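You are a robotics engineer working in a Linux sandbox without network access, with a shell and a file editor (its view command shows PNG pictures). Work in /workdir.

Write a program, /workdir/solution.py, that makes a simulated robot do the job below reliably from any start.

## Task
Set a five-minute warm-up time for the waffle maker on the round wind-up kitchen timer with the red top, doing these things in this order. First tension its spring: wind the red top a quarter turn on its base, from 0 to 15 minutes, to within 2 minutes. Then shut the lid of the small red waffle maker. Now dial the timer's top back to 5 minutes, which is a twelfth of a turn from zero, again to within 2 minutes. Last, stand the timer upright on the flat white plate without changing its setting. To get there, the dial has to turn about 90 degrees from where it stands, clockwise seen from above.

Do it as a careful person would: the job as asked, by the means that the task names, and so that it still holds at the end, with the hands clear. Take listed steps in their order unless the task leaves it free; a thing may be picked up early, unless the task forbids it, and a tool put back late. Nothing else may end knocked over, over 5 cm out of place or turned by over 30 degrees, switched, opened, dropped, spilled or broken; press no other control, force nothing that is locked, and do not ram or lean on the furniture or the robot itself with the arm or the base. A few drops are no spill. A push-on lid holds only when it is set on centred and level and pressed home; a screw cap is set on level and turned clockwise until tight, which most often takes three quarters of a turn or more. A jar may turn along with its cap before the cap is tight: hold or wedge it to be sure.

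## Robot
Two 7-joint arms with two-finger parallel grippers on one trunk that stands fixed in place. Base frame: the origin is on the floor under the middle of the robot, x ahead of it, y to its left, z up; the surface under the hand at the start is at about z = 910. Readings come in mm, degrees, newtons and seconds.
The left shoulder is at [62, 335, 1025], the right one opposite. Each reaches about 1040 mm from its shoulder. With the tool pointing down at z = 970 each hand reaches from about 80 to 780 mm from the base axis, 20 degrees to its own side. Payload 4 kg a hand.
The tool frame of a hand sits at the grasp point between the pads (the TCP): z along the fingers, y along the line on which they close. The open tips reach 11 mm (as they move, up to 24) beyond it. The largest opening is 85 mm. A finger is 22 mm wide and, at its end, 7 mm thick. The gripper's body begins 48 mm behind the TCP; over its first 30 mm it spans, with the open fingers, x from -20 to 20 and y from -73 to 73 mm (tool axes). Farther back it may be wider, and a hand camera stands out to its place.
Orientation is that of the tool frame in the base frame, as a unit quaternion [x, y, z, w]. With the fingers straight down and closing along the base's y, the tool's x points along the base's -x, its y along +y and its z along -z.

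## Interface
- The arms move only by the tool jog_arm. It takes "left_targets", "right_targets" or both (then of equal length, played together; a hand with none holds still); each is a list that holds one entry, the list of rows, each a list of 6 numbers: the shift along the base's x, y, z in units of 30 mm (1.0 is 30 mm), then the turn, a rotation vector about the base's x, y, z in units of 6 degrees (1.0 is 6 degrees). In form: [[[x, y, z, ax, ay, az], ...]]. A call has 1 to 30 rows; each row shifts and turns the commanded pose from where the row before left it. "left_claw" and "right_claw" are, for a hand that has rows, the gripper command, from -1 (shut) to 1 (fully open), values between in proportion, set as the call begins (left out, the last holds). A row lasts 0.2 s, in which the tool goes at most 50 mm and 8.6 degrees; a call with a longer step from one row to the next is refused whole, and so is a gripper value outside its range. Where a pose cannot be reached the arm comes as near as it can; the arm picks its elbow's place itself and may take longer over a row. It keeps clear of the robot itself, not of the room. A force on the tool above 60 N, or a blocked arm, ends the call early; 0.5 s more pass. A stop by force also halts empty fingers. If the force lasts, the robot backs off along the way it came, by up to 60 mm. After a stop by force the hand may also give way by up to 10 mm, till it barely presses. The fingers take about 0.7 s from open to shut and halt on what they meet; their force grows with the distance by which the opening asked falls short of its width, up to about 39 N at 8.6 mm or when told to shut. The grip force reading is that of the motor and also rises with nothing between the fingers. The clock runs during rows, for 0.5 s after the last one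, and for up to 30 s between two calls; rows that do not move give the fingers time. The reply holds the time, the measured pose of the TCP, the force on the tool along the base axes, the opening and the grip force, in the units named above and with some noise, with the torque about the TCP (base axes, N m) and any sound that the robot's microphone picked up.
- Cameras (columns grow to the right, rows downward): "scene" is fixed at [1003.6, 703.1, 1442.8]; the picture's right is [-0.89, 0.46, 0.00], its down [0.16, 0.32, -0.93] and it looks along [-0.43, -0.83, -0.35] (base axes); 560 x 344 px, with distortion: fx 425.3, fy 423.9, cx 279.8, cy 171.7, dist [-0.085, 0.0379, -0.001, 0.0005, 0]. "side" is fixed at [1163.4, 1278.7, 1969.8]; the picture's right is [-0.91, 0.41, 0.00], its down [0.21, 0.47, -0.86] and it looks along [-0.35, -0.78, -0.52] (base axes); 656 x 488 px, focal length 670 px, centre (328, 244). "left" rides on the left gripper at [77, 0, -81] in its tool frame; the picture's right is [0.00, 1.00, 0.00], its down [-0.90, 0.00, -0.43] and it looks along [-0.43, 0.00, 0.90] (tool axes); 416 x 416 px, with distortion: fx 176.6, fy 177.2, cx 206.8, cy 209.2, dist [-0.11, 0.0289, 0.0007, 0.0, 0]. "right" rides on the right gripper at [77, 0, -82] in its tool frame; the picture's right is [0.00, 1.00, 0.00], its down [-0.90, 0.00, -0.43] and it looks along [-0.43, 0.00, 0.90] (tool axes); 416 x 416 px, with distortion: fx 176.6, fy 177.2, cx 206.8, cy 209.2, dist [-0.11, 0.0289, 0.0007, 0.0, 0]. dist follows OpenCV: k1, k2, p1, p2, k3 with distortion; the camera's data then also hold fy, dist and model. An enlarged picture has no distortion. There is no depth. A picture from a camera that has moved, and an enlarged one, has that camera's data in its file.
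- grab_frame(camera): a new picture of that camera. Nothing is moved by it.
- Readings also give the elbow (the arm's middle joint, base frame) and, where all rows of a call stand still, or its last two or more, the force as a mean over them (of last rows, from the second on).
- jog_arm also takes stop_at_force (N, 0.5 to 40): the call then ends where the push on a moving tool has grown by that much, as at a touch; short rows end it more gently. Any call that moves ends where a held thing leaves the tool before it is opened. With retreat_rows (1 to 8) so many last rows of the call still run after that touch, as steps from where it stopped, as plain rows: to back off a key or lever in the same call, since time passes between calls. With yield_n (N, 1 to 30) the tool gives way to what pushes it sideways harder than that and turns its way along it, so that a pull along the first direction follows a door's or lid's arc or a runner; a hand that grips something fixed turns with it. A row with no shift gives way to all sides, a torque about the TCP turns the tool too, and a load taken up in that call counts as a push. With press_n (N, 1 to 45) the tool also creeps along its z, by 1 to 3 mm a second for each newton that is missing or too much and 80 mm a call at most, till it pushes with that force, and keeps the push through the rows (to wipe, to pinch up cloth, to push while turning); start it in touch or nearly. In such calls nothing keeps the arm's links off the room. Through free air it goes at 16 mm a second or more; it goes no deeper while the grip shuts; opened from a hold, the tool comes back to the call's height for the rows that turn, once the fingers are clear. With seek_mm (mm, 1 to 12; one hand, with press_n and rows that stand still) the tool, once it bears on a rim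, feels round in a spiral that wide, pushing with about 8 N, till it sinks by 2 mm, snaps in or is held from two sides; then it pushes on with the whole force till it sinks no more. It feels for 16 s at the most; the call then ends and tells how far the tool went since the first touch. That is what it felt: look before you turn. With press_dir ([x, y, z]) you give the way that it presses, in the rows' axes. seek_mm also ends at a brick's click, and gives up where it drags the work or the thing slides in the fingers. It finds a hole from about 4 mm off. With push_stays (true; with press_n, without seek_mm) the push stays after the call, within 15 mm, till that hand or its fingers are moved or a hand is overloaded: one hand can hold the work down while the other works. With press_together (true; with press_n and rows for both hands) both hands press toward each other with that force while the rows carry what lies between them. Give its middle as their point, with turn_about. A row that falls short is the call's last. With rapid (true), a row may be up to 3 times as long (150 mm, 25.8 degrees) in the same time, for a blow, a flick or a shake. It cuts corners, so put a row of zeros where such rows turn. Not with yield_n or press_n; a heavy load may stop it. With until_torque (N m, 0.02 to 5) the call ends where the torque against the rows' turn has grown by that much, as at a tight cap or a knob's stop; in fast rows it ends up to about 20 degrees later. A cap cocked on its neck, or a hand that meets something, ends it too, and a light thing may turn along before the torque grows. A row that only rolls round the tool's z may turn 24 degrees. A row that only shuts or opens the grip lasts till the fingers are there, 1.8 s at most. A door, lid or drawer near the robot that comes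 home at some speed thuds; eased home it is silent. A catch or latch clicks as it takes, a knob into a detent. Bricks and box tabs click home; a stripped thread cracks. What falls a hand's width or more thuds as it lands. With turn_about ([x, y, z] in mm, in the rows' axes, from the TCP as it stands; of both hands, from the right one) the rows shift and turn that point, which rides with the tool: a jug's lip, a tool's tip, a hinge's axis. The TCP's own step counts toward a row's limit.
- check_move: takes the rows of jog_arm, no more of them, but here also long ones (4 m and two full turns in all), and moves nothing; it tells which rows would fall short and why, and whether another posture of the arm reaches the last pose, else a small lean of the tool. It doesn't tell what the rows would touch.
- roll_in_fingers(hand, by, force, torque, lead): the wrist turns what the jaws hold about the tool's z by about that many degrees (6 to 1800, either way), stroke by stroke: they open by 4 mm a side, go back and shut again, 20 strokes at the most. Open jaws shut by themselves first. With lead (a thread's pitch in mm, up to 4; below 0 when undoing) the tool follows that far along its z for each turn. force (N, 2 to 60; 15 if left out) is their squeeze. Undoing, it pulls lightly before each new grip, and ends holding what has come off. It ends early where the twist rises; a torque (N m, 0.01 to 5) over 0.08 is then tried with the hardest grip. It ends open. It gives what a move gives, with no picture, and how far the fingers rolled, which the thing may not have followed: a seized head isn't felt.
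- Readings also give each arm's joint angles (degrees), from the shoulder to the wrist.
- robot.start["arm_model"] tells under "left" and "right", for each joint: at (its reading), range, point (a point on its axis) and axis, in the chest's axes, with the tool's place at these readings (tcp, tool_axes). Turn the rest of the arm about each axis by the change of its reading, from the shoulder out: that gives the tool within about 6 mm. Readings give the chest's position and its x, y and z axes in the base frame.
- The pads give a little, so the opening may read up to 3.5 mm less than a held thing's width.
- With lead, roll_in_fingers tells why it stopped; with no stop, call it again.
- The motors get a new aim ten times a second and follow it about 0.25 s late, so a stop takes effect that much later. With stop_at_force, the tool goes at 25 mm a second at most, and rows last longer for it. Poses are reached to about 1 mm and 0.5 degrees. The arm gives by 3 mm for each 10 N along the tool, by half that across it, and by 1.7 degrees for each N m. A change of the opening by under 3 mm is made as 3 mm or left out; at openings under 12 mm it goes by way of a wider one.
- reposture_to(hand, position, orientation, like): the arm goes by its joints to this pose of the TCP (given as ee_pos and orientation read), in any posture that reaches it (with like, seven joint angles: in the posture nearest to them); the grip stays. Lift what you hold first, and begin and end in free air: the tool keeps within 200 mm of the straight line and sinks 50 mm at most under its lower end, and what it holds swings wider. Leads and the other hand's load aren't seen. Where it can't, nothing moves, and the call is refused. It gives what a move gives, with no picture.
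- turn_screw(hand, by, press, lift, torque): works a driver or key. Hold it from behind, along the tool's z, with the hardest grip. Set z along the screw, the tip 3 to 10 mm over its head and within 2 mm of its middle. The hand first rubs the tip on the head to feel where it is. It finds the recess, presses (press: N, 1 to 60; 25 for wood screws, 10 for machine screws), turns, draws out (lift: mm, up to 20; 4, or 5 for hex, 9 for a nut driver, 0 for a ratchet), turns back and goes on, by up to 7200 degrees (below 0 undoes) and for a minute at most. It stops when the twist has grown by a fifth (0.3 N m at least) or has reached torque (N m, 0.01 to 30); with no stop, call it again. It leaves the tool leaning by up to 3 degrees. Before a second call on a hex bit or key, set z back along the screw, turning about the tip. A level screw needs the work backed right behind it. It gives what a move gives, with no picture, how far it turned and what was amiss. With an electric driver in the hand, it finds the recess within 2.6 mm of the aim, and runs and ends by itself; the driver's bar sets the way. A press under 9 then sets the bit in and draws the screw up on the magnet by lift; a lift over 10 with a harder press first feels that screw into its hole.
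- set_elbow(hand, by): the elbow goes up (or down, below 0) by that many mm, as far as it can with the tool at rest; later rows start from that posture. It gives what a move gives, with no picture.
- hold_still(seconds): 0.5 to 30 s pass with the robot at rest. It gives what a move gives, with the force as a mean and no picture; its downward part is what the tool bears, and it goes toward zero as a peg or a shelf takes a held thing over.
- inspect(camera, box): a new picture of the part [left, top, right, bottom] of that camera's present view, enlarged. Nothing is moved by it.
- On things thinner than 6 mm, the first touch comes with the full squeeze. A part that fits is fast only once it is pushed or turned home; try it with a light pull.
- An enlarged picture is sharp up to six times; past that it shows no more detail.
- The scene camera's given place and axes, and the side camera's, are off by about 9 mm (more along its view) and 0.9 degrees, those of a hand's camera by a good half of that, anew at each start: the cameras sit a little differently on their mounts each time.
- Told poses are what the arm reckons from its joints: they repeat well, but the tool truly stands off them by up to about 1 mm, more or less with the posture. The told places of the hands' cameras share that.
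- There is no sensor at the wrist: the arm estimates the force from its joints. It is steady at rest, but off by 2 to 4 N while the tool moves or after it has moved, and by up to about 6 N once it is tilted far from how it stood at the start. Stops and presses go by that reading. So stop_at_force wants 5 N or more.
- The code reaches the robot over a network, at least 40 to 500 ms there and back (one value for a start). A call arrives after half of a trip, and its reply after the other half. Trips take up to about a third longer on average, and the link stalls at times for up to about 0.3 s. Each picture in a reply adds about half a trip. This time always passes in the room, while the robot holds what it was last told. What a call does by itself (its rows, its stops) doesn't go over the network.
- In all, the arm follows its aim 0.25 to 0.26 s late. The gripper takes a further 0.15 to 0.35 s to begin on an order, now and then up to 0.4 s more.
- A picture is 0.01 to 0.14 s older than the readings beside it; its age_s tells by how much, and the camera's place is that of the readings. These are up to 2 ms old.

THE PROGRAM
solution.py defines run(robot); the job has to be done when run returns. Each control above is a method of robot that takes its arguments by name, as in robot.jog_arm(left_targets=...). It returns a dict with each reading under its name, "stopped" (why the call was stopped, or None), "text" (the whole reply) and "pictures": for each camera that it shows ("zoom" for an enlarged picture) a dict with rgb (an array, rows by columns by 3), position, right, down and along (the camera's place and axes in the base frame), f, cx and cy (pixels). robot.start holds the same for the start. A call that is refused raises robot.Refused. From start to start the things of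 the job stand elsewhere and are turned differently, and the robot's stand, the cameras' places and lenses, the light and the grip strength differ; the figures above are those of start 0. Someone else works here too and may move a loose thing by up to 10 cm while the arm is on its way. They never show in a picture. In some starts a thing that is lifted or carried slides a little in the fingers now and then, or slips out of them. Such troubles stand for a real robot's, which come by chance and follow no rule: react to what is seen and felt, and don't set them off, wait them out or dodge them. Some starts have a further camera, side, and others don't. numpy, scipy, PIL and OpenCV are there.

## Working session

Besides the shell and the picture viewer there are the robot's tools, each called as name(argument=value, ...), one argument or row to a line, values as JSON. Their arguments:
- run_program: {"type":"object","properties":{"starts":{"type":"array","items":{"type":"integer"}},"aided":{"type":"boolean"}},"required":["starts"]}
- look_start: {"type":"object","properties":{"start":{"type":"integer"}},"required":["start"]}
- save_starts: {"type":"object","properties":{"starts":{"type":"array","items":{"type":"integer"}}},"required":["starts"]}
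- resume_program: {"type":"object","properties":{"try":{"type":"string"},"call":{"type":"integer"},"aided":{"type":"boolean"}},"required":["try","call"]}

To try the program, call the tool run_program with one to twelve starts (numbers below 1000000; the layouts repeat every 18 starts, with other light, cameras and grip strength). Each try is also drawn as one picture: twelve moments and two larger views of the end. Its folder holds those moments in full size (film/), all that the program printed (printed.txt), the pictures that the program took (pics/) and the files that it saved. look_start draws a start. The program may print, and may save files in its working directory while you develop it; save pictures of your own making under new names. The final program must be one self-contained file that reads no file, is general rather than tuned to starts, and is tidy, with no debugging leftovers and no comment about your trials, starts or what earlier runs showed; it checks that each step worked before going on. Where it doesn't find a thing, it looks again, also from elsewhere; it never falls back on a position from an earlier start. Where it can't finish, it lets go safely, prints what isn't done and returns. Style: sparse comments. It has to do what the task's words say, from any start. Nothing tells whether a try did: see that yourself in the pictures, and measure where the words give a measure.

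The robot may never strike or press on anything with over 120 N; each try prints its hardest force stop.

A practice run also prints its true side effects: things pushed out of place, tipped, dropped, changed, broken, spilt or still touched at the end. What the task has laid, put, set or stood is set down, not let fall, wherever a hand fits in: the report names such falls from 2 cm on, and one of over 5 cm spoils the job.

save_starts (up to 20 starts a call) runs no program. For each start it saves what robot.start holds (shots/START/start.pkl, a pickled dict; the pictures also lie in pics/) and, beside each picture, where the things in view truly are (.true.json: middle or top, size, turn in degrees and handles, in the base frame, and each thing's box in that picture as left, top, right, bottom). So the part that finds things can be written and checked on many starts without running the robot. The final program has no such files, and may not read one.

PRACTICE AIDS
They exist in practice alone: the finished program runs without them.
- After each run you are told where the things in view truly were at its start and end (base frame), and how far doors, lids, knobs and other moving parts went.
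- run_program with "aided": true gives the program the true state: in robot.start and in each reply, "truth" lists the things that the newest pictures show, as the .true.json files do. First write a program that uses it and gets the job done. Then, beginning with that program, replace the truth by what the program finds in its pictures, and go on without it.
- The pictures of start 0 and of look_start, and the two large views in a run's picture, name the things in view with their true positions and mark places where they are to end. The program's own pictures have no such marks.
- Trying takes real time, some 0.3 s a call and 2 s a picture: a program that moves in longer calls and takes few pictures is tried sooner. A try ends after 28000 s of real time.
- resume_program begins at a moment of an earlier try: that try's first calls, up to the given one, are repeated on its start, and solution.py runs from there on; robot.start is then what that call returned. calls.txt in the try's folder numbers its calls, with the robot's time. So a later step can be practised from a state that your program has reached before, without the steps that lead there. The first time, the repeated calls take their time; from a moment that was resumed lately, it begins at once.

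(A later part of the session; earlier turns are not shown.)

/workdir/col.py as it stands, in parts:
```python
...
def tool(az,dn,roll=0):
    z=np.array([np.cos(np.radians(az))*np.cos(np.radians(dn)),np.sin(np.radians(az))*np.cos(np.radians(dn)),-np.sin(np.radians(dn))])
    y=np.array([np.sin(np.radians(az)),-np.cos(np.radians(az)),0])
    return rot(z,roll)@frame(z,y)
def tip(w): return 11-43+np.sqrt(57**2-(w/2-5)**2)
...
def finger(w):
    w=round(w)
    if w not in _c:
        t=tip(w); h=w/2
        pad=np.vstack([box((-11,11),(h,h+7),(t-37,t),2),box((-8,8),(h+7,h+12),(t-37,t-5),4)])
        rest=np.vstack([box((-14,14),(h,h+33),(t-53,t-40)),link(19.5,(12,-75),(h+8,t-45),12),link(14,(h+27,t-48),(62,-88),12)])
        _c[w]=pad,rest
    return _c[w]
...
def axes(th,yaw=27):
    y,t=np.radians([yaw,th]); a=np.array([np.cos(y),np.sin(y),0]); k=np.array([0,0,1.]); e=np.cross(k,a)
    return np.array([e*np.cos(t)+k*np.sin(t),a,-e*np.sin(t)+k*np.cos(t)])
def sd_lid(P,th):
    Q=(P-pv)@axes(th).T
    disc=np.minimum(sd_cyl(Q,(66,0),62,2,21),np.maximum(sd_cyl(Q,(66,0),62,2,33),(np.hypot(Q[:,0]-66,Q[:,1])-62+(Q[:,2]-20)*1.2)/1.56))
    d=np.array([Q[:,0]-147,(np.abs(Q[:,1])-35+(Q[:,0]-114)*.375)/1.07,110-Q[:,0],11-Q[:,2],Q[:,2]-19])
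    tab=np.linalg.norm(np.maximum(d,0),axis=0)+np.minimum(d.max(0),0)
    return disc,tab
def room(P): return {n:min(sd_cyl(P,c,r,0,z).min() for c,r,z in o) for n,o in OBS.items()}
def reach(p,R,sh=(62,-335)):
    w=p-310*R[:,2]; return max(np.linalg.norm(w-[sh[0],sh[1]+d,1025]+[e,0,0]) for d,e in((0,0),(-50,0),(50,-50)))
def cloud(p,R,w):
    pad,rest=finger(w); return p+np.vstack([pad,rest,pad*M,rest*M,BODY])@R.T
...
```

View /tmp/m.png

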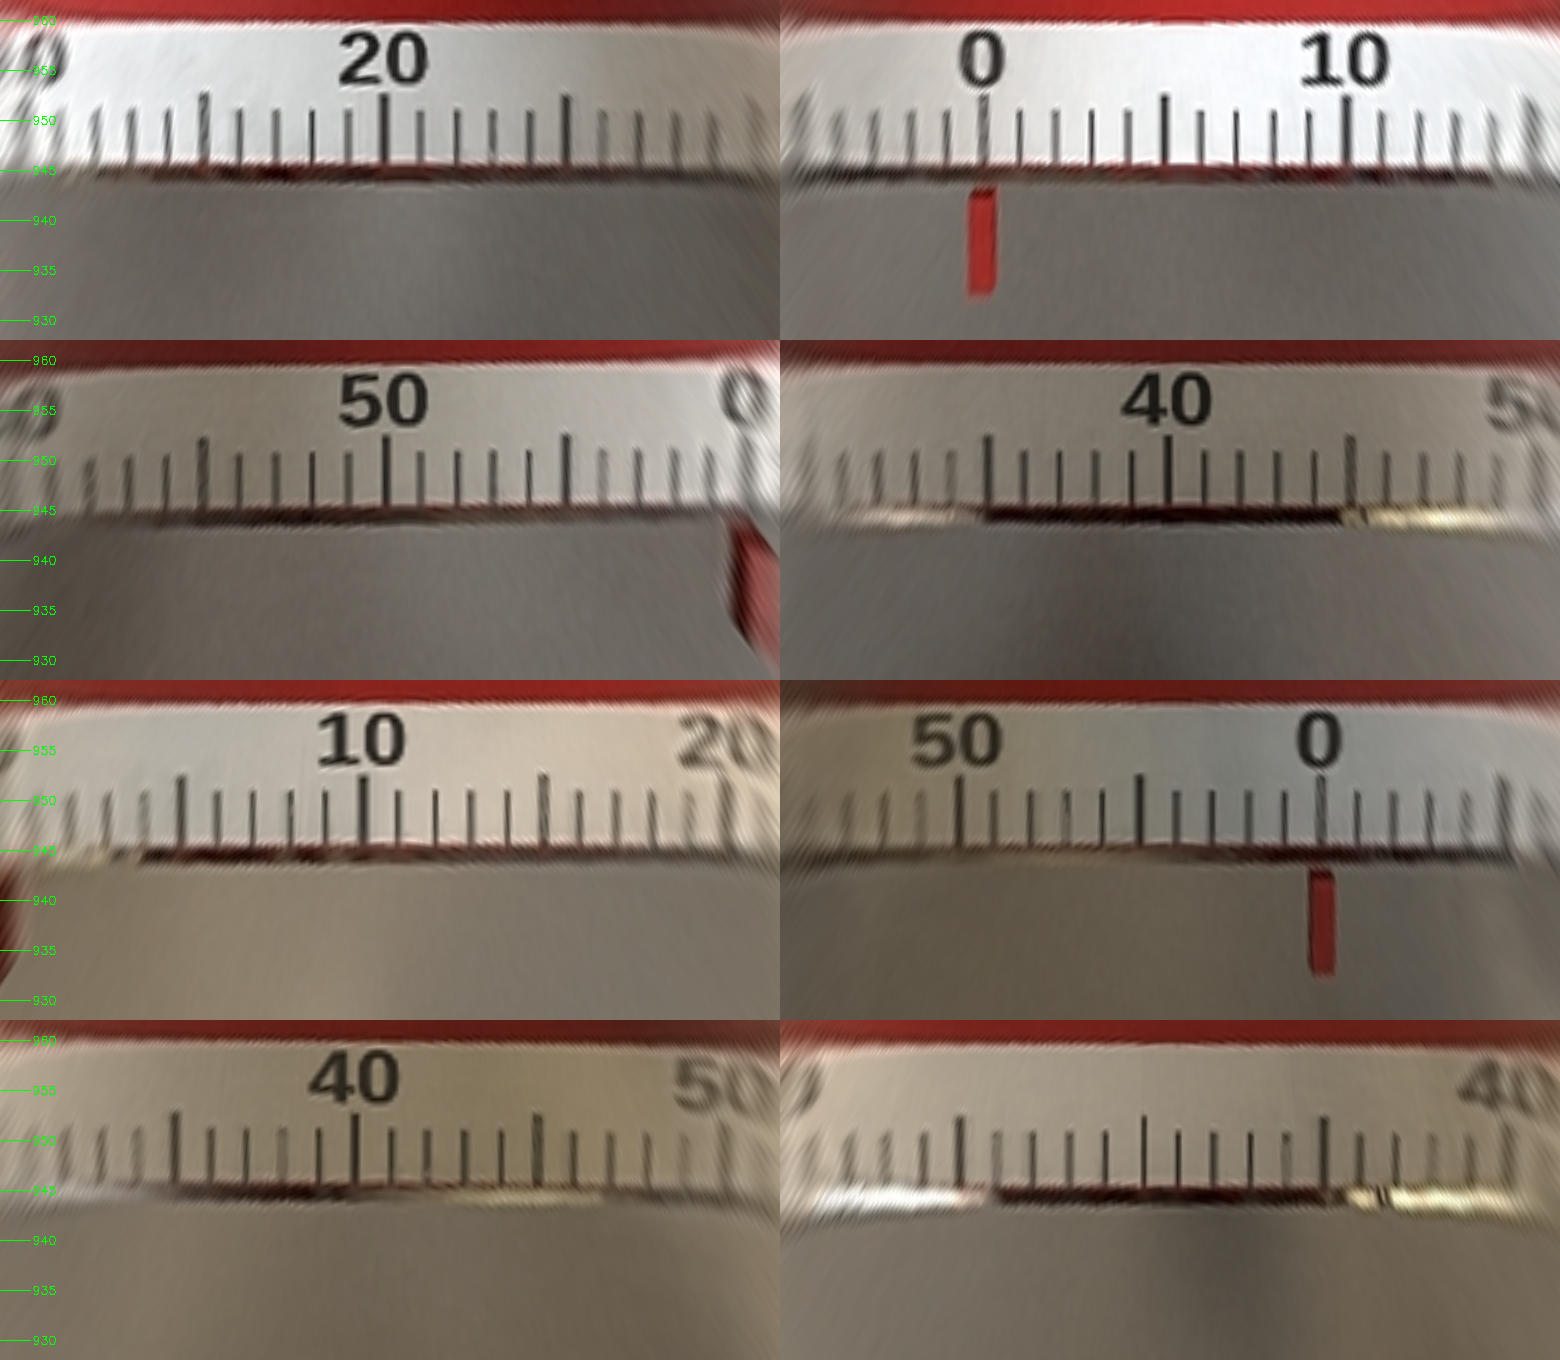

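```bash
cd /workdir; cat > path.py <<'E'
from col import *
import sys
def L(th,x,w):
    R=tool(*x[:3]); return np.array(x[3:])+axes(th)@R@[0,-w/2,tip(w)]
if len(sys.argv)>1:
  for th,w,x in((114,30,[14,23,25,151,-16,13]),(75,30,[39,30,-17,154,-13,19]),(40,30,[36,29,-46,148,-22,24]),(40,55,[35,30,-46,146,-12,32]),(20,55,[45,35,-47,133,-14,32]),(10,70,[50,36,-41,125,-5,33]),(5,85,[51,31,-39,117,-1,33]),(0,85,[54,33,-38,121,3,33])):
    print(th,w,np.round(L(th,x,w)))
# angle, opening, swing, dip, roll, r, s, n
K=np.array([(114,30,-5,28,25,140,4,2),
            (75,30,3,30,-15,141,3,0),
            (45,30,10,32,-42,142,0,0),
            (32,45,15,33,-44,143,-3,1),
            (20,60,20,34,-43,145,-6,2),
            (10,73,24,34,-41,146,-9,3),
            (4,85,26,33,-39,146,-11,3),
            (-1,85,26,33,-38,146,-11,3)],float)
def pose(th,err=np.zeros(3),w=None):
    k=[np.interp(th,K[::-1,0],K[::-1,i]) for i in range(8)]
    R=tool(27+k[2],k[3],k[4]); p=pv+err+np.array(k[5:])@axes(th)-R@[0,-k[1]/2,tip(k[1])]
    return p,R,k[1]
def sim(err,early,verbose=False):
    lid=114.; out=[]; worst={}
    for th in np.arange(114,-1.5,-1.0):
        p,R,w=pose(th,err); i=np.searchsorted(-K[:,0],-th)
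        if early==1: w=K[i,1]
        if early==-1: w=K[max(i-1,0),1] if th>K[max(i-1,0),0]-4 else K[i,1]
        pad,rest=finger(w); F=np.vstack([pad,rest]); lo=p+(F*M)@R.T; up=p+F@R.T
        d=lambda P,a:min(x.min() for x in sd_lid(P,a))
        n=0
        while d(up,lid)<0 and lid>0 and n<60: lid-=.5; n+=1
        if d(lo,lid)<-0.7:
            n=0
            while d(lo,lid)<0 and n<16: lid+=.5; n+=1
            if n>=16 or d(up,lid)<-0.7: out.append(f'JAM@{th}')
        l0=lid
        while lid<52 and lid>0 and d(lo,lid-.5)>0: lid-=.5
        if l0-lid>3: out.append(f'fall {l0}->{lid}')
        r=room(cloud(p,R,w)); r['reach']=-reach(p,R)
        for k,v in r.items(): worst[k]=min(worst.get(k,1e9),v)
        if verbose and th%10==0: print(th,lid,{k:round(v) for k,v in r.items()})
    return out,lid,{k:round(v) for k,v in worst.items() if k in('beaker','shaker','base','reach','mills')}
print(sim(np.zeros(3),0,True))
for early in(1,-1): print(early,sim(np.zeros(3),early))
A=axes(0)
for e in([4,0,0],[-4,0,0],[0,4,0],[0,-4,0],[0,0,4],[0,0,-4],[3,-3,0]): print(e,sim(np.array(e)@A,1))
E
time python3 path.py v
```

```text
114 30 [145.  11.   7.]
75 30 [143.   2.  -2.]
40 30 [144.  -8.  -0.]
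40 55 [144.  -7.  -2.]
20 55 [142. -15.  -1.]
10 70 [144. -15.   1.]
5 85 [143. -18.   2.]
0 85 [149. -17.   5.]
110.0 112.5 {'beaker': 166, 'shaker': 121, 'mills': 36, 'oil': 68, 'low': 125, 'base': 131, 'reach': -694}
100.0 103.5 {'beaker': 146, 'shaker': 115, 'mills': 55, 'oil': 89, 'low': 143, 'base': 131, 'reach': -698}
90.0 94.5 {'beaker': 126, 'shaker': 109, 'mills': 76, 'oil': 113, 'low': 161, 'base': 131, 'reach': -701}
80.0 84.0 {'beaker': 106, 'shaker': 96, 'mills': 88, 'oil': 134, 'low': 174, 'base': 128, 'reach': -703}
70.0 73.5 {'beaker': 87, 'shaker': 80, 'mills': 101, 'oil': 156, 'low': 171, 'base': 122, 'reach': -704}
60.0 63.0 {'beaker': 66, 'shaker': 65, 'mills': 113, 'oil': 176, 'low': 160, 'base': 111, 'reach': -704}
50.0 52.5 {'beaker': 46, 'shaker': 51, 'mills': 124, 'oil': 196, 'low': 147, 'base': 98, 'reach': -703}
40.0 41.5 {'beaker': 36, 'shaker': 41, 'mills': 133, 'oil': 208, 'low': 128, 'base': 81, 'reach': -705}
30.0 32.0 {'beaker': 31, 'shaker': 38, 'mills': 132, 'oil': 212, 'low': 107, 'base': 62, 'reach': -711}
20.0 22.5 {'beaker': 27, 'shaker': 37, 'mills': 115, 'oil': 214, 'low': 88, 'base': 41, 'reach': -720}
10.0 12.5 {'beaker': 25, 'shaker': 33, 'mills': 95, 'oil': 210, 'low': 67, 'base': 21, 'reach': -726}
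0.0 2.5 {'beaker': 17, 'shaker': 26, 'mills': 75, 'oil': 205, 'low': 41, 'base': 2, 'reach': -726}
([], 1.5, {'beaker': 17, 'shaker': 24, 'mills': 32, 'base': 2, 'reach': -729})
1 (['fall 46.5->42.0', 'fall 34.0->29.5', 'fall 22.5->18.0', 'fall 12.5->8.5'], 1.5, {'beaker': 17, 'shaker': 24, 'mills': 32, 'base': 2, 'reach': -729})
-1 (['fall 44.0->40.0', 'fall 32.0->27.5', 'fall 20.5->16.0', 'fall 11.0->7.0'], 1.5, {'beaker': 17, 'shaker': 24, 'mills': 32, 'base': 2, 'reach': -729})
[4, 0, 0] (['fall 44.5->41.0', 'fall 33.0->28.5', 'fall 21.0->17.0', 'fall 11.0->7.0'], 0.0, {'beaker': 13, 'shaker': 22, 'mills': 33, 'base': 4, 'reach': -728})
[-4, 0, 0] (['fall 47.5->43.5', 'fall 35.0->30.5', 'fall 23.5->19.5', 'fall 13.5->10.0', 'JAM@0.0', 'JAM@-1.0'], 11.0, {'beaker': 21, 'shaker': 25, 'mills': 31, 'base': 0, 'reach': -729})
[0, 4, 0] (['fall 47.0->43.0', 'fall 35.0->30.5', 'fall 23.5->19.5', 'fall 14.0->10.0', 'JAM@2.0', 'JAM@1.0', 'JAM@0.0', 'JAM@-1.0'], 14.0, {'beaker': 17, 'shaker': 27, 'mills': 36, 'base': -2, 'reach': -733})
[0, -4, 0] (['fall 45.5->41.0', 'fall 33.0->28.5', 'fall 21.0->17.0', 'fall 10.5->7.0'], 0.0, {'beaker': 17, 'shaker': 22, 'mills': 28, 'base': 5, 'reach': -725})
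[0, 0, 4] (['fall 47.0->43.0', 'fall 35.0->31.0', 'fall 23.5->19.5', 'fall 13.5->9.5'], 3.0, {'beaker': 17, 'shaker': 26, 'mills': 32, 'base': 3, 'reach': -730})
[0, 0, -4] (['fall 45.0->41.0', 'fall 33.0->28.5', 'fall 21.0->17.0', 'fall 11.0->7.0'], 1.0, {'beaker': 17, 'shaker': 22, 'mills': 32, 'base': 1, 'reach': -728})
[3, -3, 0] (['fall 44.5->40.5', 'fall 32.0->28.0', 'fall 20.5->16.0', 'fall 10.5->6.0'], 0.0, {'beaker': 14, 'shaker': 21, 'mills': 30, 'base': 6, 'reach': -726})
real	0m2.850s
user	0m2.918s
sys	0m0.060s
```

```bash
cd /workdir && ls && cat lib.py && cat mk.sh && cat truth.py && cat mont.py
```

```text
cal0.py
col.py
dial0.py
e1.py
e2.py
e3.py
e4.py
lib.py
mk.sh
mont.py
mount.pkl
o0.txt
o180.txt
opt.py
opt2.py
optl.py
path.py
pics
runs
shots
solution.py
start0
truth.py
wm0.py
wm1.py
import numpy as np, cv2, pickle
from scipy.spatial.transform import Rotation as Rot

def unit(v):
    v=np.asarray(v,float); return v/np.linalg.norm(v)
def frame(z,y):
    z=unit(z); y=unit(np.asarray(y,float)-z*np.dot(y,z)); return np.column_stack([np.cross(y,z),y,z])
def rz(d): return Rot.from_euler('z',d,degrees=True).as_matrix()
def rot(axis,d): return Rot.from_rotvec(unit(axis)*np.radians(d)).as_matrix()
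DOWN=frame([0,0,-1],[0,1,0])
class Bot:
    def __init__(s,robot):
        s.r=robot; s.last=dict(robot.start); s.n=0
    def upd(s,rep):
        s.last.update(rep); return rep
    def pose(s,h):
        return np.array(s.last[h+'_ee_pos'],float), Rot.from_quat(s.last[h+'_orientation']).as_matrix()
    def rows(s,h,p,R,step=40,turn=7,start=None):
        p0,R0=start or s.pose(h)
        d=np.asarray(p,float)-p0
        rv=np.degrees(Rot.from_matrix((R0 if R is None else R)@R0.T).as_rotvec())
        n=int(max(1,np.ceil(np.linalg.norm(d)/step),np.ceil(np.linalg.norm(rv)/turn)))
        return [list(map(float,np.r_[d/n/30,rv/n/6]))]*n
    def jog(s,h,rows,claw=None,**kw):
        for i in range(0,len(rows),30):
            a={h+'_targets':[rows[i:i+30]]}
            if claw is not None: a[h+'_claw']=claw
            rep=s.upd(s.r.jog_arm(**a,**kw))
            if rep['stopped']: print('stopped:',rep['stopped']); break
        return rep
    def move(s,h,p,R=None,claw=None,step=40,turn=7,**kw):
        rep=s.jog(h,s.rows(h,p,R,step,turn),claw,**kw)
        q,Q=s.pose(h)
        print(h,'t',rep['t'],'->',np.round(p,1),'err',np.round(q-p,1),'rot',None if R is None else round(np.degrees(Rot.from_matrix(Q@R.T).magnitude()),1),'F',rep[h+'_wrist_force'],'M',rep[h+'_moment'],'w',rep[h+'_grip_width'],'q',rep[h+'_joint angles'],'elb',rep[h+'_elbow'],list(rep.get('pictures',{})))
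        return rep
def project(c,P):
    d=np.atleast_2d(np.asarray(P,float))-np.asarray(c['position'])
    z=d@np.asarray(c['along']); x=d@np.asarray(c['right'])/z; y=d@np.asarray(c['down'])/z
    if c.get('dist') is not None:
        k1,k2,p1,p2,k3=c['dist']; r2=x*x+y*y; k=1+k1*r2+k2*r2**2+k3*r2**3
        x,y=x*k+2*p1*x*y+p2*(r2+2*x*x), y*k+p1*(r2+2*y*y)+2*p2*x*y
    return np.column_stack([c['f']*x+c['cx'],c.get('fy',c['f'])*y+c['cy']])
def rays(c,uv):
    uv=np.atleast_2d(np.asarray(uv,float))
    K=np.array([[c['f'],0,c['cx']],[0,c.get('fy',c['f']),c['cy']],[0,0,1.]])
    d=np.zeros(5) if c.get('dist') is None else np.asarray(c['dist'],float)
    n=cv2.undistortPointsIter(uv.reshape(-1,1,2),K,d,None,None,(3,30,1e-9)).reshape(-1,2)
    v=n[:,:1]*np.asarray(c['right'])+n[:,1:]*np.asarray(c['down'])+np.asarray(c['along'])
    return v/np.linalg.norm(v,axis=1,keepdims=True)
def on_plane(c,uv,z):
    v=rays(c,uv); p=np.asarray(c['position'],float)
    return p+v*((z-p[2])/v[:,2])[:,None]
def zoom(b,cam,c,P,half):
    u,v=project(c,P)[0]
    return b.r.inspect(camera=cam,box=[int(u-half),int(v-half),int(u+half),int(v+half)])
#!/bin/bash
cat lib.py $1 > solution.py
import json,glob,pickle,sys
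def truth(s):
    d={}
    for f in glob.glob(f'shots/{s}/pics/*.true.json'):
        for t in json.load(open(f))['things']:
            d[t['name']]=t
    return d
def start(s): return pickle.load(open(f'shots/{s}/start.pkl','rb'))
if __name__=='__main__':
  for s in range(18):
    d=truth(s); st=start(s)
    print(s,list(st['pictures']),'L',st['left_ee_pos'],'R',st['right_ee_pos'], st['chest position'])
    for n in ['kitchen timer','dial','side plate','waffle maker lid','mixing beaker','cinnamon shaker cap','amber sweetener bottle','cereal bowl','sweetener bottle cap']:
        if n in d:
            t=d[n]; print('   ',n,{k:v for k,v in t.items() if k in('centre','yaw','handles','axis','pivot','now','foot_top_z')})
import sys,cv2,numpy as np
def mont(files,out,cols=3,h=500):
    ims=[]
    for f in files:
        im=cv2.imread(f) if isinstance(f,str) else f
        s=h/im.shape[0]; im=cv2.resize(im,None,fx=s,fy=s,interpolation=cv2.INTER_CUBIC if s>1 else cv2.INTER_AREA)
        if isinstance(f,str): cv2.putText(im,'/'.join(f.split('/')[-3::2]),(3,14),0,0.45,(0,255,255),1)
        ims.append(im)
    rows=[np.hstack(ims[i:i+cols]) for i in range(0,len(ims),cols)]
    W=max(r.shape[1] for r in rows)
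    cv2.imwrite(out,np.vstack([np.pad(r,((0,0),(0,W-r.shape[1]),(0,0))) for r in rows]))
if __name__=='__main__': mont(sys.argv[3:],'/tmp/m.png',int(sys.argv[1]),int(sys.argv[2]))
```

```bash
cd /workdir && cat cal0.py && cat wm1.py && cat dial0.py
```

```text
from lib import *
from scipy.optimize import least_squares
def redness(rgb):
    f=cv2.GaussianBlur(rgb.astype(np.float32),(0,0),0.8)
    return (f[...,0]-np.maximum(f[...,1],f[...,2]))/(f[...,0]+12)
def outline(c):
    r=redness(c['rgb']); m=cv2.morphologyEx((r>0.33).astype(np.uint8),cv2.MORPH_OPEN,np.ones((7,7)))
    cs,_=cv2.findContours(m,cv2.RETR_EXTERNAL,cv2.CHAIN_APPROX_NONE)
    return max(cs,key=cv2.contourArea)[:,0].astype(float)
A=np.radians(np.arange(0,360,10)); D=np.column_stack([np.cos(A),np.sin(A)])
B=np.radians(np.arange(0,360,4)); C=np.column_stack([np.cos(B),np.sin(B),0*B])
def fix(c,m):
    M=np.column_stack([c['right'],c['down'],c['along']]); M2=M@Rot.from_rotvec(np.radians(m[3:])).as_matrix()
    return dict(c,position=np.asarray(c['position'])+M@m[:3],right=M2[:,0],down=M2[:,1],along=M2[:,2])
if __name__=='__main__':
  data=[]
  for s,tm in((0,(344,-145)),(5,(390,-253))):
    log=[l['zoom'] for l in pickle.load(open(f'runs/005_start{s}/log.pkl','rb')) if l['tag']=='timer']
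    data.append((tm,[(c,(outline(c)@D.T).max(0)+0.5) for c in log]))
  def res(x):
    prof=[(31,x[0]),(x[1],x[2]),(x[3],x[4]),(19,x[5])]; out=[]
    for i,(tm,vs) in enumerate(data):
        p=x[6+8*i:14+8*i]
        P=np.vstack([C*r+[p[0],p[1],z] for r,z in prof])
        for c,h in vs:
            out.append(((project(fix(c,p[2:]),P)@D.T).max(0)-h)/c['f']*160/0.2)
        out.append(p[2:]/[4,4,4,.6,.6,.6])
    out.append([(x[5]-972)])
    return np.concatenate(out)
  x0=np.r_[958,30.5,961,28,967,972,344,-145,np.zeros(6),390,-253,np.zeros(6)]
  r=least_squares(res,x0,loss='soft_l1'); np.set_printoptions(precision=2,suppress=True)
  print(r.x[:6],r.x[6:14],r.x[14:],np.sqrt(np.mean(r.fun**2))*0.2, np.sqrt(np.diag(np.linalg.pinv(r.jac.T@r.jac))),sep='\n')
  print(np.abs(r.fun[:36*7].reshape(7,36)).max(1)*.2)
  pickle.dump({0:r.x[8:14],5:r.x[16:]},open('mount.pkl','wb'))
from cal0 import *
from mont import mont
import json,time
from scipy.optimize import minimize
mount=pickle.load(open('mount.pkl','rb'))
def ramp(x,a,b): return np.clip((x-a)/(b-a),0,1)
def classes(rgb):
    f=cv2.GaussianBlur(rgb.astype(np.float32),(0,0),0.7); R,G,B=f[...,0],f[...,1],f[...,2]
    ref=np.percentile(R,80)
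    red=ramp((R-G)/(R+0.1*ref),0.36,0.50)*ramp((B-G)/(R+5),-0.2,-0.08)*ramp((B-G)/(R+5),0.3,0.18)
    dark=ramp(R/ref,0.55,0.3)*(1-red)
    return red,dark
B=np.radians(np.arange(0,360,12)); C=np.column_stack([np.cos(B),np.sin(B),0*B])
def rev(c,prof): return np.vstack([C*r+[c,0,n] for r,n in prof])
def slab(r0,s0,r1,s1,n0,n1): return np.array([[r,k*s,n] for r,s in((r0,s0),(r1,s1)) for k in(-1,1) for n in(n0,n1)],float)
X0=dict(c=63,pr0=57,pn0=0,pr1=60,pn1=12,sr=62,sn1=20,sr2=45,sn2=33,ts0=32,tr=146,ts1=21,tn0=12,tn1=20,lr=-22,ls=22,br0=59,br1=62,bn1=-10,br2=56,bn2=-35)
def parts(p):
    base=[(rev(p['c'],[(p['br0'],0),(p['br1'],p['bn1']),(p['br2'],p['bn2'])]),1),(slab(-6,20,8,20,-30,5),1)]
    lid=[(rev(p['c'],[(p['pr0'],p['pn0']),(p['pr1'],p['pn0']+3),(p['pr1'],p['pn1'])]),1),
         (slab(114,p['ts0'],p['tr'],p['ts1'],p['tn0'],p['tn1']),2),(slab(p['lr'],p['ls'],10,26,13,19),2),
         (rev(p['c'],[(p['sr'],p['pn1']),(p['sr'],p['sn1']),(p['sr2'],p['sn2'])]),2),(rev(p['c'],[(38,p['sn2']+.5)]),0)]
    return base,lid
def axes(yaw,th):
    y,t=np.radians([yaw,th]); a=np.array([np.cos(y),np.sin(y),0]); k=np.array([0,0,1.]); e=np.cross(k,a)
    return np.array([e*np.cos(t)+k*np.sin(t),a,-e*np.sin(t)+k*np.cos(t)])
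def render(c,x,P):
    base,lid=P; A0=axes(x[3],0); A=axes(x[3],x[4]); eye=c['position']-x[:3]
    L=[(x[:3]+q@A,l) for q,l in lid]
    if eye@A[2]<12: L=L[::-1]
    Bs=[(x[:3]+q@A0,l) for q,l in base]
    order=Bs+L if eye@axes(x[3],x[4]/2)[2]>0 else L+Bs
    im=np.zeros(c['rgb'].shape[:2],np.uint8)
    for q,l in order:
        cv2.fillConvexPoly(im,cv2.convexHull(np.round(project(c,q)*16).astype(np.int32)),l,8,4)
    return im
def prep(c):
    r,d=classes(c['rgb']); return dict(c,red=2*r-1,dark=2*d-1)
def score(c,x,P):
    im=render(c,x,P); px=(np.linalg.norm(c['position']-x[:3])/c['f'])**2
    return (2*c['red'][im==2].sum()+c['dark'][im==1].sum())*px/1000
def show(c,x,P):
    im=(255*(c['rgb'][...,::-1]/255.)**0.7).astype(np.uint8); l=render(c,x,P)
    im[cv2.morphologyEx(l,cv2.MORPH_GRADIENT,np.ones((2,2)))>0]=(0,255,0)
    m=np.dstack([(c['dark']+1)*127,0*l,(c['red']+1)*127]).astype(np.uint8); m[cv2.morphologyEx(l,cv2.MORPH_GRADIENT,np.ones((2,2)))>0]=(0,255,0)
    return im,m
if __name__=='__main__':
    V={s:[prep(fix(l['zoom'],mount[s])) for l in pickle.load(open(f'runs/005_start{s}/log.pkl','rb')) if l['tag']=='waffle'] for s in(0,5)}
    T={0:np.array([932,-48,985,27,114.]),5:np.array([882,-98,985,27,114.])}
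    p=dict(X0); f=lambda p:sum(score(c,T[s],parts(p)) for s in V for c in V[s])
    best=f(p); print(best)
    for step in (2,1,1,1,.5):
        for k in p:
            for d in (step,-step):
                while abs(p[k]+d-X0[k])<8:
                    q=dict(p); q[k]+=d; v=f(q)
                    if v>best: best,p=v,q
                    else: break
    print(best,p); P=parts(p)
    for s in V:
      for sub in ([0,1,2,3,4],[0,2],[1,2],[2,3],[3,4],[0],[4]):
        t=time.time(); x0=T[s]+[8,-8,5,6,-4]
        r=minimize(lambda x:-sum(score(V[s][i],x,P) for i in sub),x0,method='Nelder-Mead',options=dict(initial_simplex=np.vstack([x0,x0+np.eye(5)*8]),xatol=.2,fatol=.01))
        print(s,sub,np.round(r.x-T[s],1),r.nfev,round(time.time()-t,2))
    ims=[show(c,T[s],P) for s in V for c in V[s][::2]]
    mont([a for a,b in ims[:4]]+[b for a,b in ims[:4]],'/tmp/m.png',4,480)
from cal0 import *
mount=pickle.load(open('mount.pkl','rb'))
def unwrap(c,xy,az,zs):
    a=np.radians(az); P=np.stack(np.broadcast_arrays(xy[0]+31*np.cos(a)[None],xy[1]+31*np.sin(a)[None],zs[:,None]),-1)
    uv=project(c,P.reshape(-1,3)).reshape(len(zs),len(az),2).astype(np.float32)
    return cv2.remap(c['rgb'],uv[...,0],uv[...,1],cv2.INTER_LINEAR)
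if __name__=='__main__':
  out=[]
  for s,xy in((0,(343.43,-144.32)),(5,(390.25,-252.82))):
    for l in [l for l in pickle.load(open(f'runs/005_start{s}/log.pkl','rb')) if l['tag']=='timer'][1:5]:
        c=fix(l['zoom'],mount[s]); d=c['position'][:2]-xy; a0=np.degrees(np.arctan2(d[1],d[0]))
        out.append(unwrap(c,xy,a0+np.arange(-65,65,1/6),np.arange(962,928,-0.1)))
  im=np.vstack([np.hstack(out[i:i+2]) for i in range(0,8,2)])
  for k in range(4):
    for z in range(930,962,5):
        y=int(k*340+(962-z)*10); cv2.line(im,(0,y),(30,y),(0,255,0)); cv2.putText(im,str(z),(32,y+4),0,.4,(0,255,0))
  cv2.imwrite('/tmp/m.png',im[...,::-1])
```

```bash
cd /workdir && cat col.py && cat path.py && cat e4.py
```

```text
from lib import *
import itertools
def tool(az,dn,roll=0):
    z=np.array([np.cos(np.radians(az))*np.cos(np.radians(dn)),np.sin(np.radians(az))*np.cos(np.radians(dn)),-np.sin(np.radians(dn))])
    y=np.array([np.sin(np.radians(az)),-np.cos(np.radians(az)),0])
    return rot(z,roll)@frame(z,y)
def tip(w): return 11-43+np.sqrt(57**2-(w/2-5)**2)
def box(x,y,z,d=5):
    g=[np.linspace(a,b,max(2,int(abs(b-a)/d)+1)) for a,b in(x,y,z)]
    P=np.array(np.meshgrid(*g,indexing='ij')).reshape(3,-1).T
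    on=sum((P[:,i]==g[i][0])|(P[:,i]==g[i][-1]) for i in range(3))
    return P[on>0]
def link(x,p,q,t):
    p,q=np.array(p,float),np.array(q,float); u=unit(q-p); v=np.array([-u[1],u[0]])
    b=box((-x,x),(-t/2,t/2),(-3,np.linalg.norm(q-p)+3))
    return np.column_stack([b[:,0],p+b[:,2:]*u+b[:,1:2]*v])
def cyl(r,z0,z1):
    a=np.radians(np.arange(0,360,12)); return np.array([[r*np.cos(t),r*np.sin(t),z] for t in a for z in np.arange(z0,z1+1,10)])
BODY=np.vstack([box((-19,19),(-42,42),(-92,-60),8),cyl(42,-148,-88),box((-56,-35),(-18,18),(-125,-80),8),box((62,100),(-15,15),(-115,-76),8),box((38,76),(-48,48),(-175,-137),8),cyl(39,-260,-150),cyl(52,-350,-260)])
_c={}
def finger(w):
    w=round(w)
    if w not in _c:
        t=tip(w); h=w/2
        pad=np.vstack([box((-11,11),(h,h+7),(t-37,t),2),box((-8,8),(h+7,h+12),(t-37,t-5),4)])
        rest=np.vstack([box((-14,14),(h,h+33),(t-53,t-40)),link(19.5,(12,-75),(h+8,t-45),12),link(14,(h+27,t-48),(62,-88),12)])
        _c[w]=pad,rest
    return _c[w]
M=np.array([1,-1,1])
def sd_cyl(P,c,r,z0,z1):
    a=np.hypot(P[:,0]-c[0],P[:,1]-c[1])-r; b=np.maximum(P[:,2]-z1,z0-P[:,2])
    return np.where((a>0)&(b>0),np.hypot(a,b),np.maximum(a,b))
OBS=dict(beaker=[((735,96),50,1118),((740,140),12,1118)],shaker=[((720,-36),31,1059),((720,-35),24,1080),((720,-35),14,1093)],mills=[((829,-243),25,1125),((814,-293),25,1125)],
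 oil=[((1023,-241),40,1125),((1023,-241),20,1185),((1087,-207),38,1130),((1087,-207),18,1192)],low=[((920,-207),62,968),((1018,-174),30,980),((894,154),28,970),((947,166),28,970),((884,5),200,936)],
 base=[((902,11),63,985),((872,69),12,980),((868,76),10,967)])
pv=np.array([932,-48,985.])
def axes(th,yaw=27):
    y,t=np.radians([yaw,th]); a=np.array([np.cos(y),np.sin(y),0]); k=np.array([0,0,1.]); e=np.cross(k,a)
    return np.array([e*np.cos(t)+k*np.sin(t),a,-e*np.sin(t)+k*np.cos(t)])
def sd_lid(P,th):
    Q=(P-pv)@axes(th).T
    disc=np.minimum(sd_cyl(Q,(66,0),62,2,21),np.maximum(sd_cyl(Q,(66,0),62,2,33),(np.hypot(Q[:,0]-66,Q[:,1])-62+(Q[:,2]-20)*1.2)/1.56))
    d=np.array([Q[:,0]-147,(np.abs(Q[:,1])-35+(Q[:,0]-114)*.375)/1.07,110-Q[:,0],11-Q[:,2],Q[:,2]-19])
    tab=np.linalg.norm(np.maximum(d,0),axis=0)+np.minimum(d.max(0),0)
    return disc,tab
def room(P): return {n:min(sd_cyl(P,c,r,0,z).min() for c,r,z in o) for n,o in OBS.items()}
def reach(p,R,sh=(62,-335)):
    w=p-310*R[:,2]; return max(np.linalg.norm(w-[sh[0],sh[1]+d,1025]+[e,0,0]) for d,e in((0,0),(-50,0),(50,-50)))
def cloud(p,R,w):
    pad,rest=finger(w); return p+np.vstack([pad,rest,pad*M,rest*M,BODY])@R.T
if __name__=='__main__':
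  out=[]
  for cam in (0,180):
   for az,dn,roll,w in itertools.product(range(15,70,5),range(30,60,5),(-30,-45,-60,-75,-90),(25,40,55,70)):
    R=tool(az,dn,roll+cam); sg=-1 if cam==0 else 1
    p=pv+np.array([140,-12,3])@axes(0)-R@[0,sg*w/2,tip(w)]
    rc=reach(p,R)
    if rc>722: continue
    r=room(cloud(p,R,w)); pad,rest=finger(w)
    up=min(d.min() for d in sd_lid(p+(np.vstack([pad,rest])*[1,-sg,1])@R.T,0)); lo=sd_lid(p+(np.vstack([pad,rest])*[1,sg,1])@R.T,0)[0].min()
    if up>4: out.append((min(r['beaker'],r['shaker']),cam,az,dn,roll,w,round(rc),round(up),round(lo),{k:round(v) for k,v in r.items()}))
  out.sort(key=lambda o:-o[0])
  for cam in(0,180):
    for o in [o for o in out if o[1]==cam][:14]: print(o[1:])
from col import *
import sys
def L(th,x,w):
    R=tool(*x[:3]); return np.array(x[3:])+axes(th)@R@[0,-w/2,tip(w)]
if len(sys.argv)>1:
  for th,w,x in((114,30,[14,23,25,151,-16,13]),(75,30,[39,30,-17,154,-13,19]),(40,30,[36,29,-46,148,-22,24]),(40,55,[35,30,-46,146,-12,32]),(20,55,[45,35,-47,133,-14,32]),(10,70,[50,36,-41,125,-5,33]),(5,85,[51,31,-39,117,-1,33]),(0,85,[54,33,-38,121,3,33])):
    print(th,w,np.round(L(th,x,w)))
# angle, opening, swing, dip, roll, r, s, n
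K=np.array([(114,30,-5,28,25,140,4,2),
            (75,30,3,30,-15,141,3,0),
            (45,30,10,32,-42,142,0,0),
            (32,45,15,33,-44,143,-3,1),
            (20,60,20,34,-43,145,-6,2),
            (10,73,24,34,-41,146,-9,3),
            (4,85,26,33,-39,146,-11,3),
            (-1,85,26,33,-38,146,-11,3)],float)
def pose(th,err=np.zeros(3),w=None):
    k=[np.interp(th,K[::-1,0],K[::-1,i]) for i in range(8)]
    R=tool(27+k[2],k[3],k[4]); p=pv+err+np.array(k[5:])@axes(th)-R@[0,-k[1]/2,tip(k[1])]
    return p,R,k[1]
def sim(err,early,verbose=False):
    lid=114.; out=[]; worst={}
    for th in np.arange(114,-1.5,-1.0):
        p,R,w=pose(th,err); i=np.searchsorted(-K[:,0],-th)
        if early==1: w=K[i,1]
        if early==-1: w=K[max(i-1,0),1] if th>K[max(i-1,0),0]-4 else K[i,1]
        pad,rest=finger(w); F=np.vstack([pad,rest]); lo=p+(F*M)@R.T; up=p+F@R.T
        d=lambda P,a:min(x.min() for x in sd_lid(P,a))
        n=0
        while d(up,lid)<0 and lid>0 and n<60: lid-=.5; n+=1
        if d(lo,lid)<-0.7:
            n=0
            while d(lo,lid)<0 and n<16: lid+=.5; n+=1
            if n>=16 or d(up,lid)<-0.7: out.append(f'JAM@{th}')
        l0=lid
        while lid<52 and lid>0 and d(lo,lid-.5)>0: lid-=.5
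        if l0-lid>3: out.append(f'fall {l0}->{lid}')
        r=room(cloud(p,R,w)); r['reach']=-reach(p,R)
        for k,v in r.items(): worst[k]=min(worst.get(k,1e9),v)
        if verbose and th%10==0: print(th,lid,{k:round(v) for k,v in r.items()})
    return out,lid,{k:round(v) for k,v in worst.items() if k in('beaker','shaker','base','reach','mills')}
print(sim(np.zeros(3),0,True))
for early in(1,-1): print(early,sim(np.zeros(3),early))
A=axes(0)
for e in([4,0,0],[-4,0,0],[0,4,0],[0,-4,0],[0,0,4],[0,0,-4],[3,-3,0]): print(e,sim(np.array(e)@A,1))

def tool(az,dn,roll=0):
    z=np.array([np.cos(np.radians(az))*np.cos(np.radians(dn)),np.sin(np.radians(az))*np.cos(np.radians(dn)),-np.sin(np.radians(dn))])
    y=np.array([np.sin(np.radians(az)),-np.cos(np.radians(az)),0])
    return rot(z,roll)@frame(z,y)
def run(robot):
    b=Bot(robot); h='right'; log=[]
    T={t['name']:t for t in robot.start['truth']}
    tm=np.array(T['kitchen timer']['centre']); tm[2]=0
    def shot(cam,P,half,tag,full=True):
        r=robot.grab_frame(camera=cam); c=r['pictures'][cam]
        z=zoom(b,cam,c,P,half)
        log.append(dict(tag=tag,cam=cam,full=c,zoom=z['pictures']['zoom'],pose=b.pose(h),keys={k:v for k,v in z.items() if k not in('pictures','truth')},truth=r['truth']))
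    b.move('left',[250,430,1200],rz(30)@DOWN)
    b.move(h,tm+[0,0,1130],tool(150,90)); shot(h,tm+[0,0,950],45,'timer')
    for phi in (150,60,-30,-90):
        u=np.array([np.cos(np.radians(phi)),np.sin(np.radians(phi)),0])
        b.move(h,tm+[0,0,1005]+u*30,tool(phi,90)); shot(h,tm+[0,0,945],55,'timer')
    b.move(h,tm+[-60,0,1060],tool(0,55)); shot(h,tm+[0,0,945],50,'timer')
    b.move(h,tm+[40,0,1100],tool(0,90)); shot(h,tm+[0,0,945],50,'timer')
    c=robot.start['pictures']['side']; az=np.degrees(np.arctan2(c['position'][1],c['position'][0]-400))
    for phi in (az,az-90):
        b.move(h,[400,-100,1100],tool(phi,90),claw=0); shot('side',[400,-100,1230],85,'hand'); shot('scene',[400,-100,1180],85,'hand')
    L=T['waffle maker lid']; pv=np.array(L['pivot']); W=pv+[0,0,40]
    b.move(h,[500,-150,1250],tool(10,40),claw=1); shot(h,W,45,'waffle')
    for p,R in (([700,-200,1200],tool(35,30)),([760,50,1220],tool(-10,35)),([830,-200,1200],tool(45,35)),([850,-90,1170],tool(20,30))):
        b.move(h,p,R); shot(h,W,75,'waffle')
    pickle.dump(log,open('log.pkl','wb'))
```

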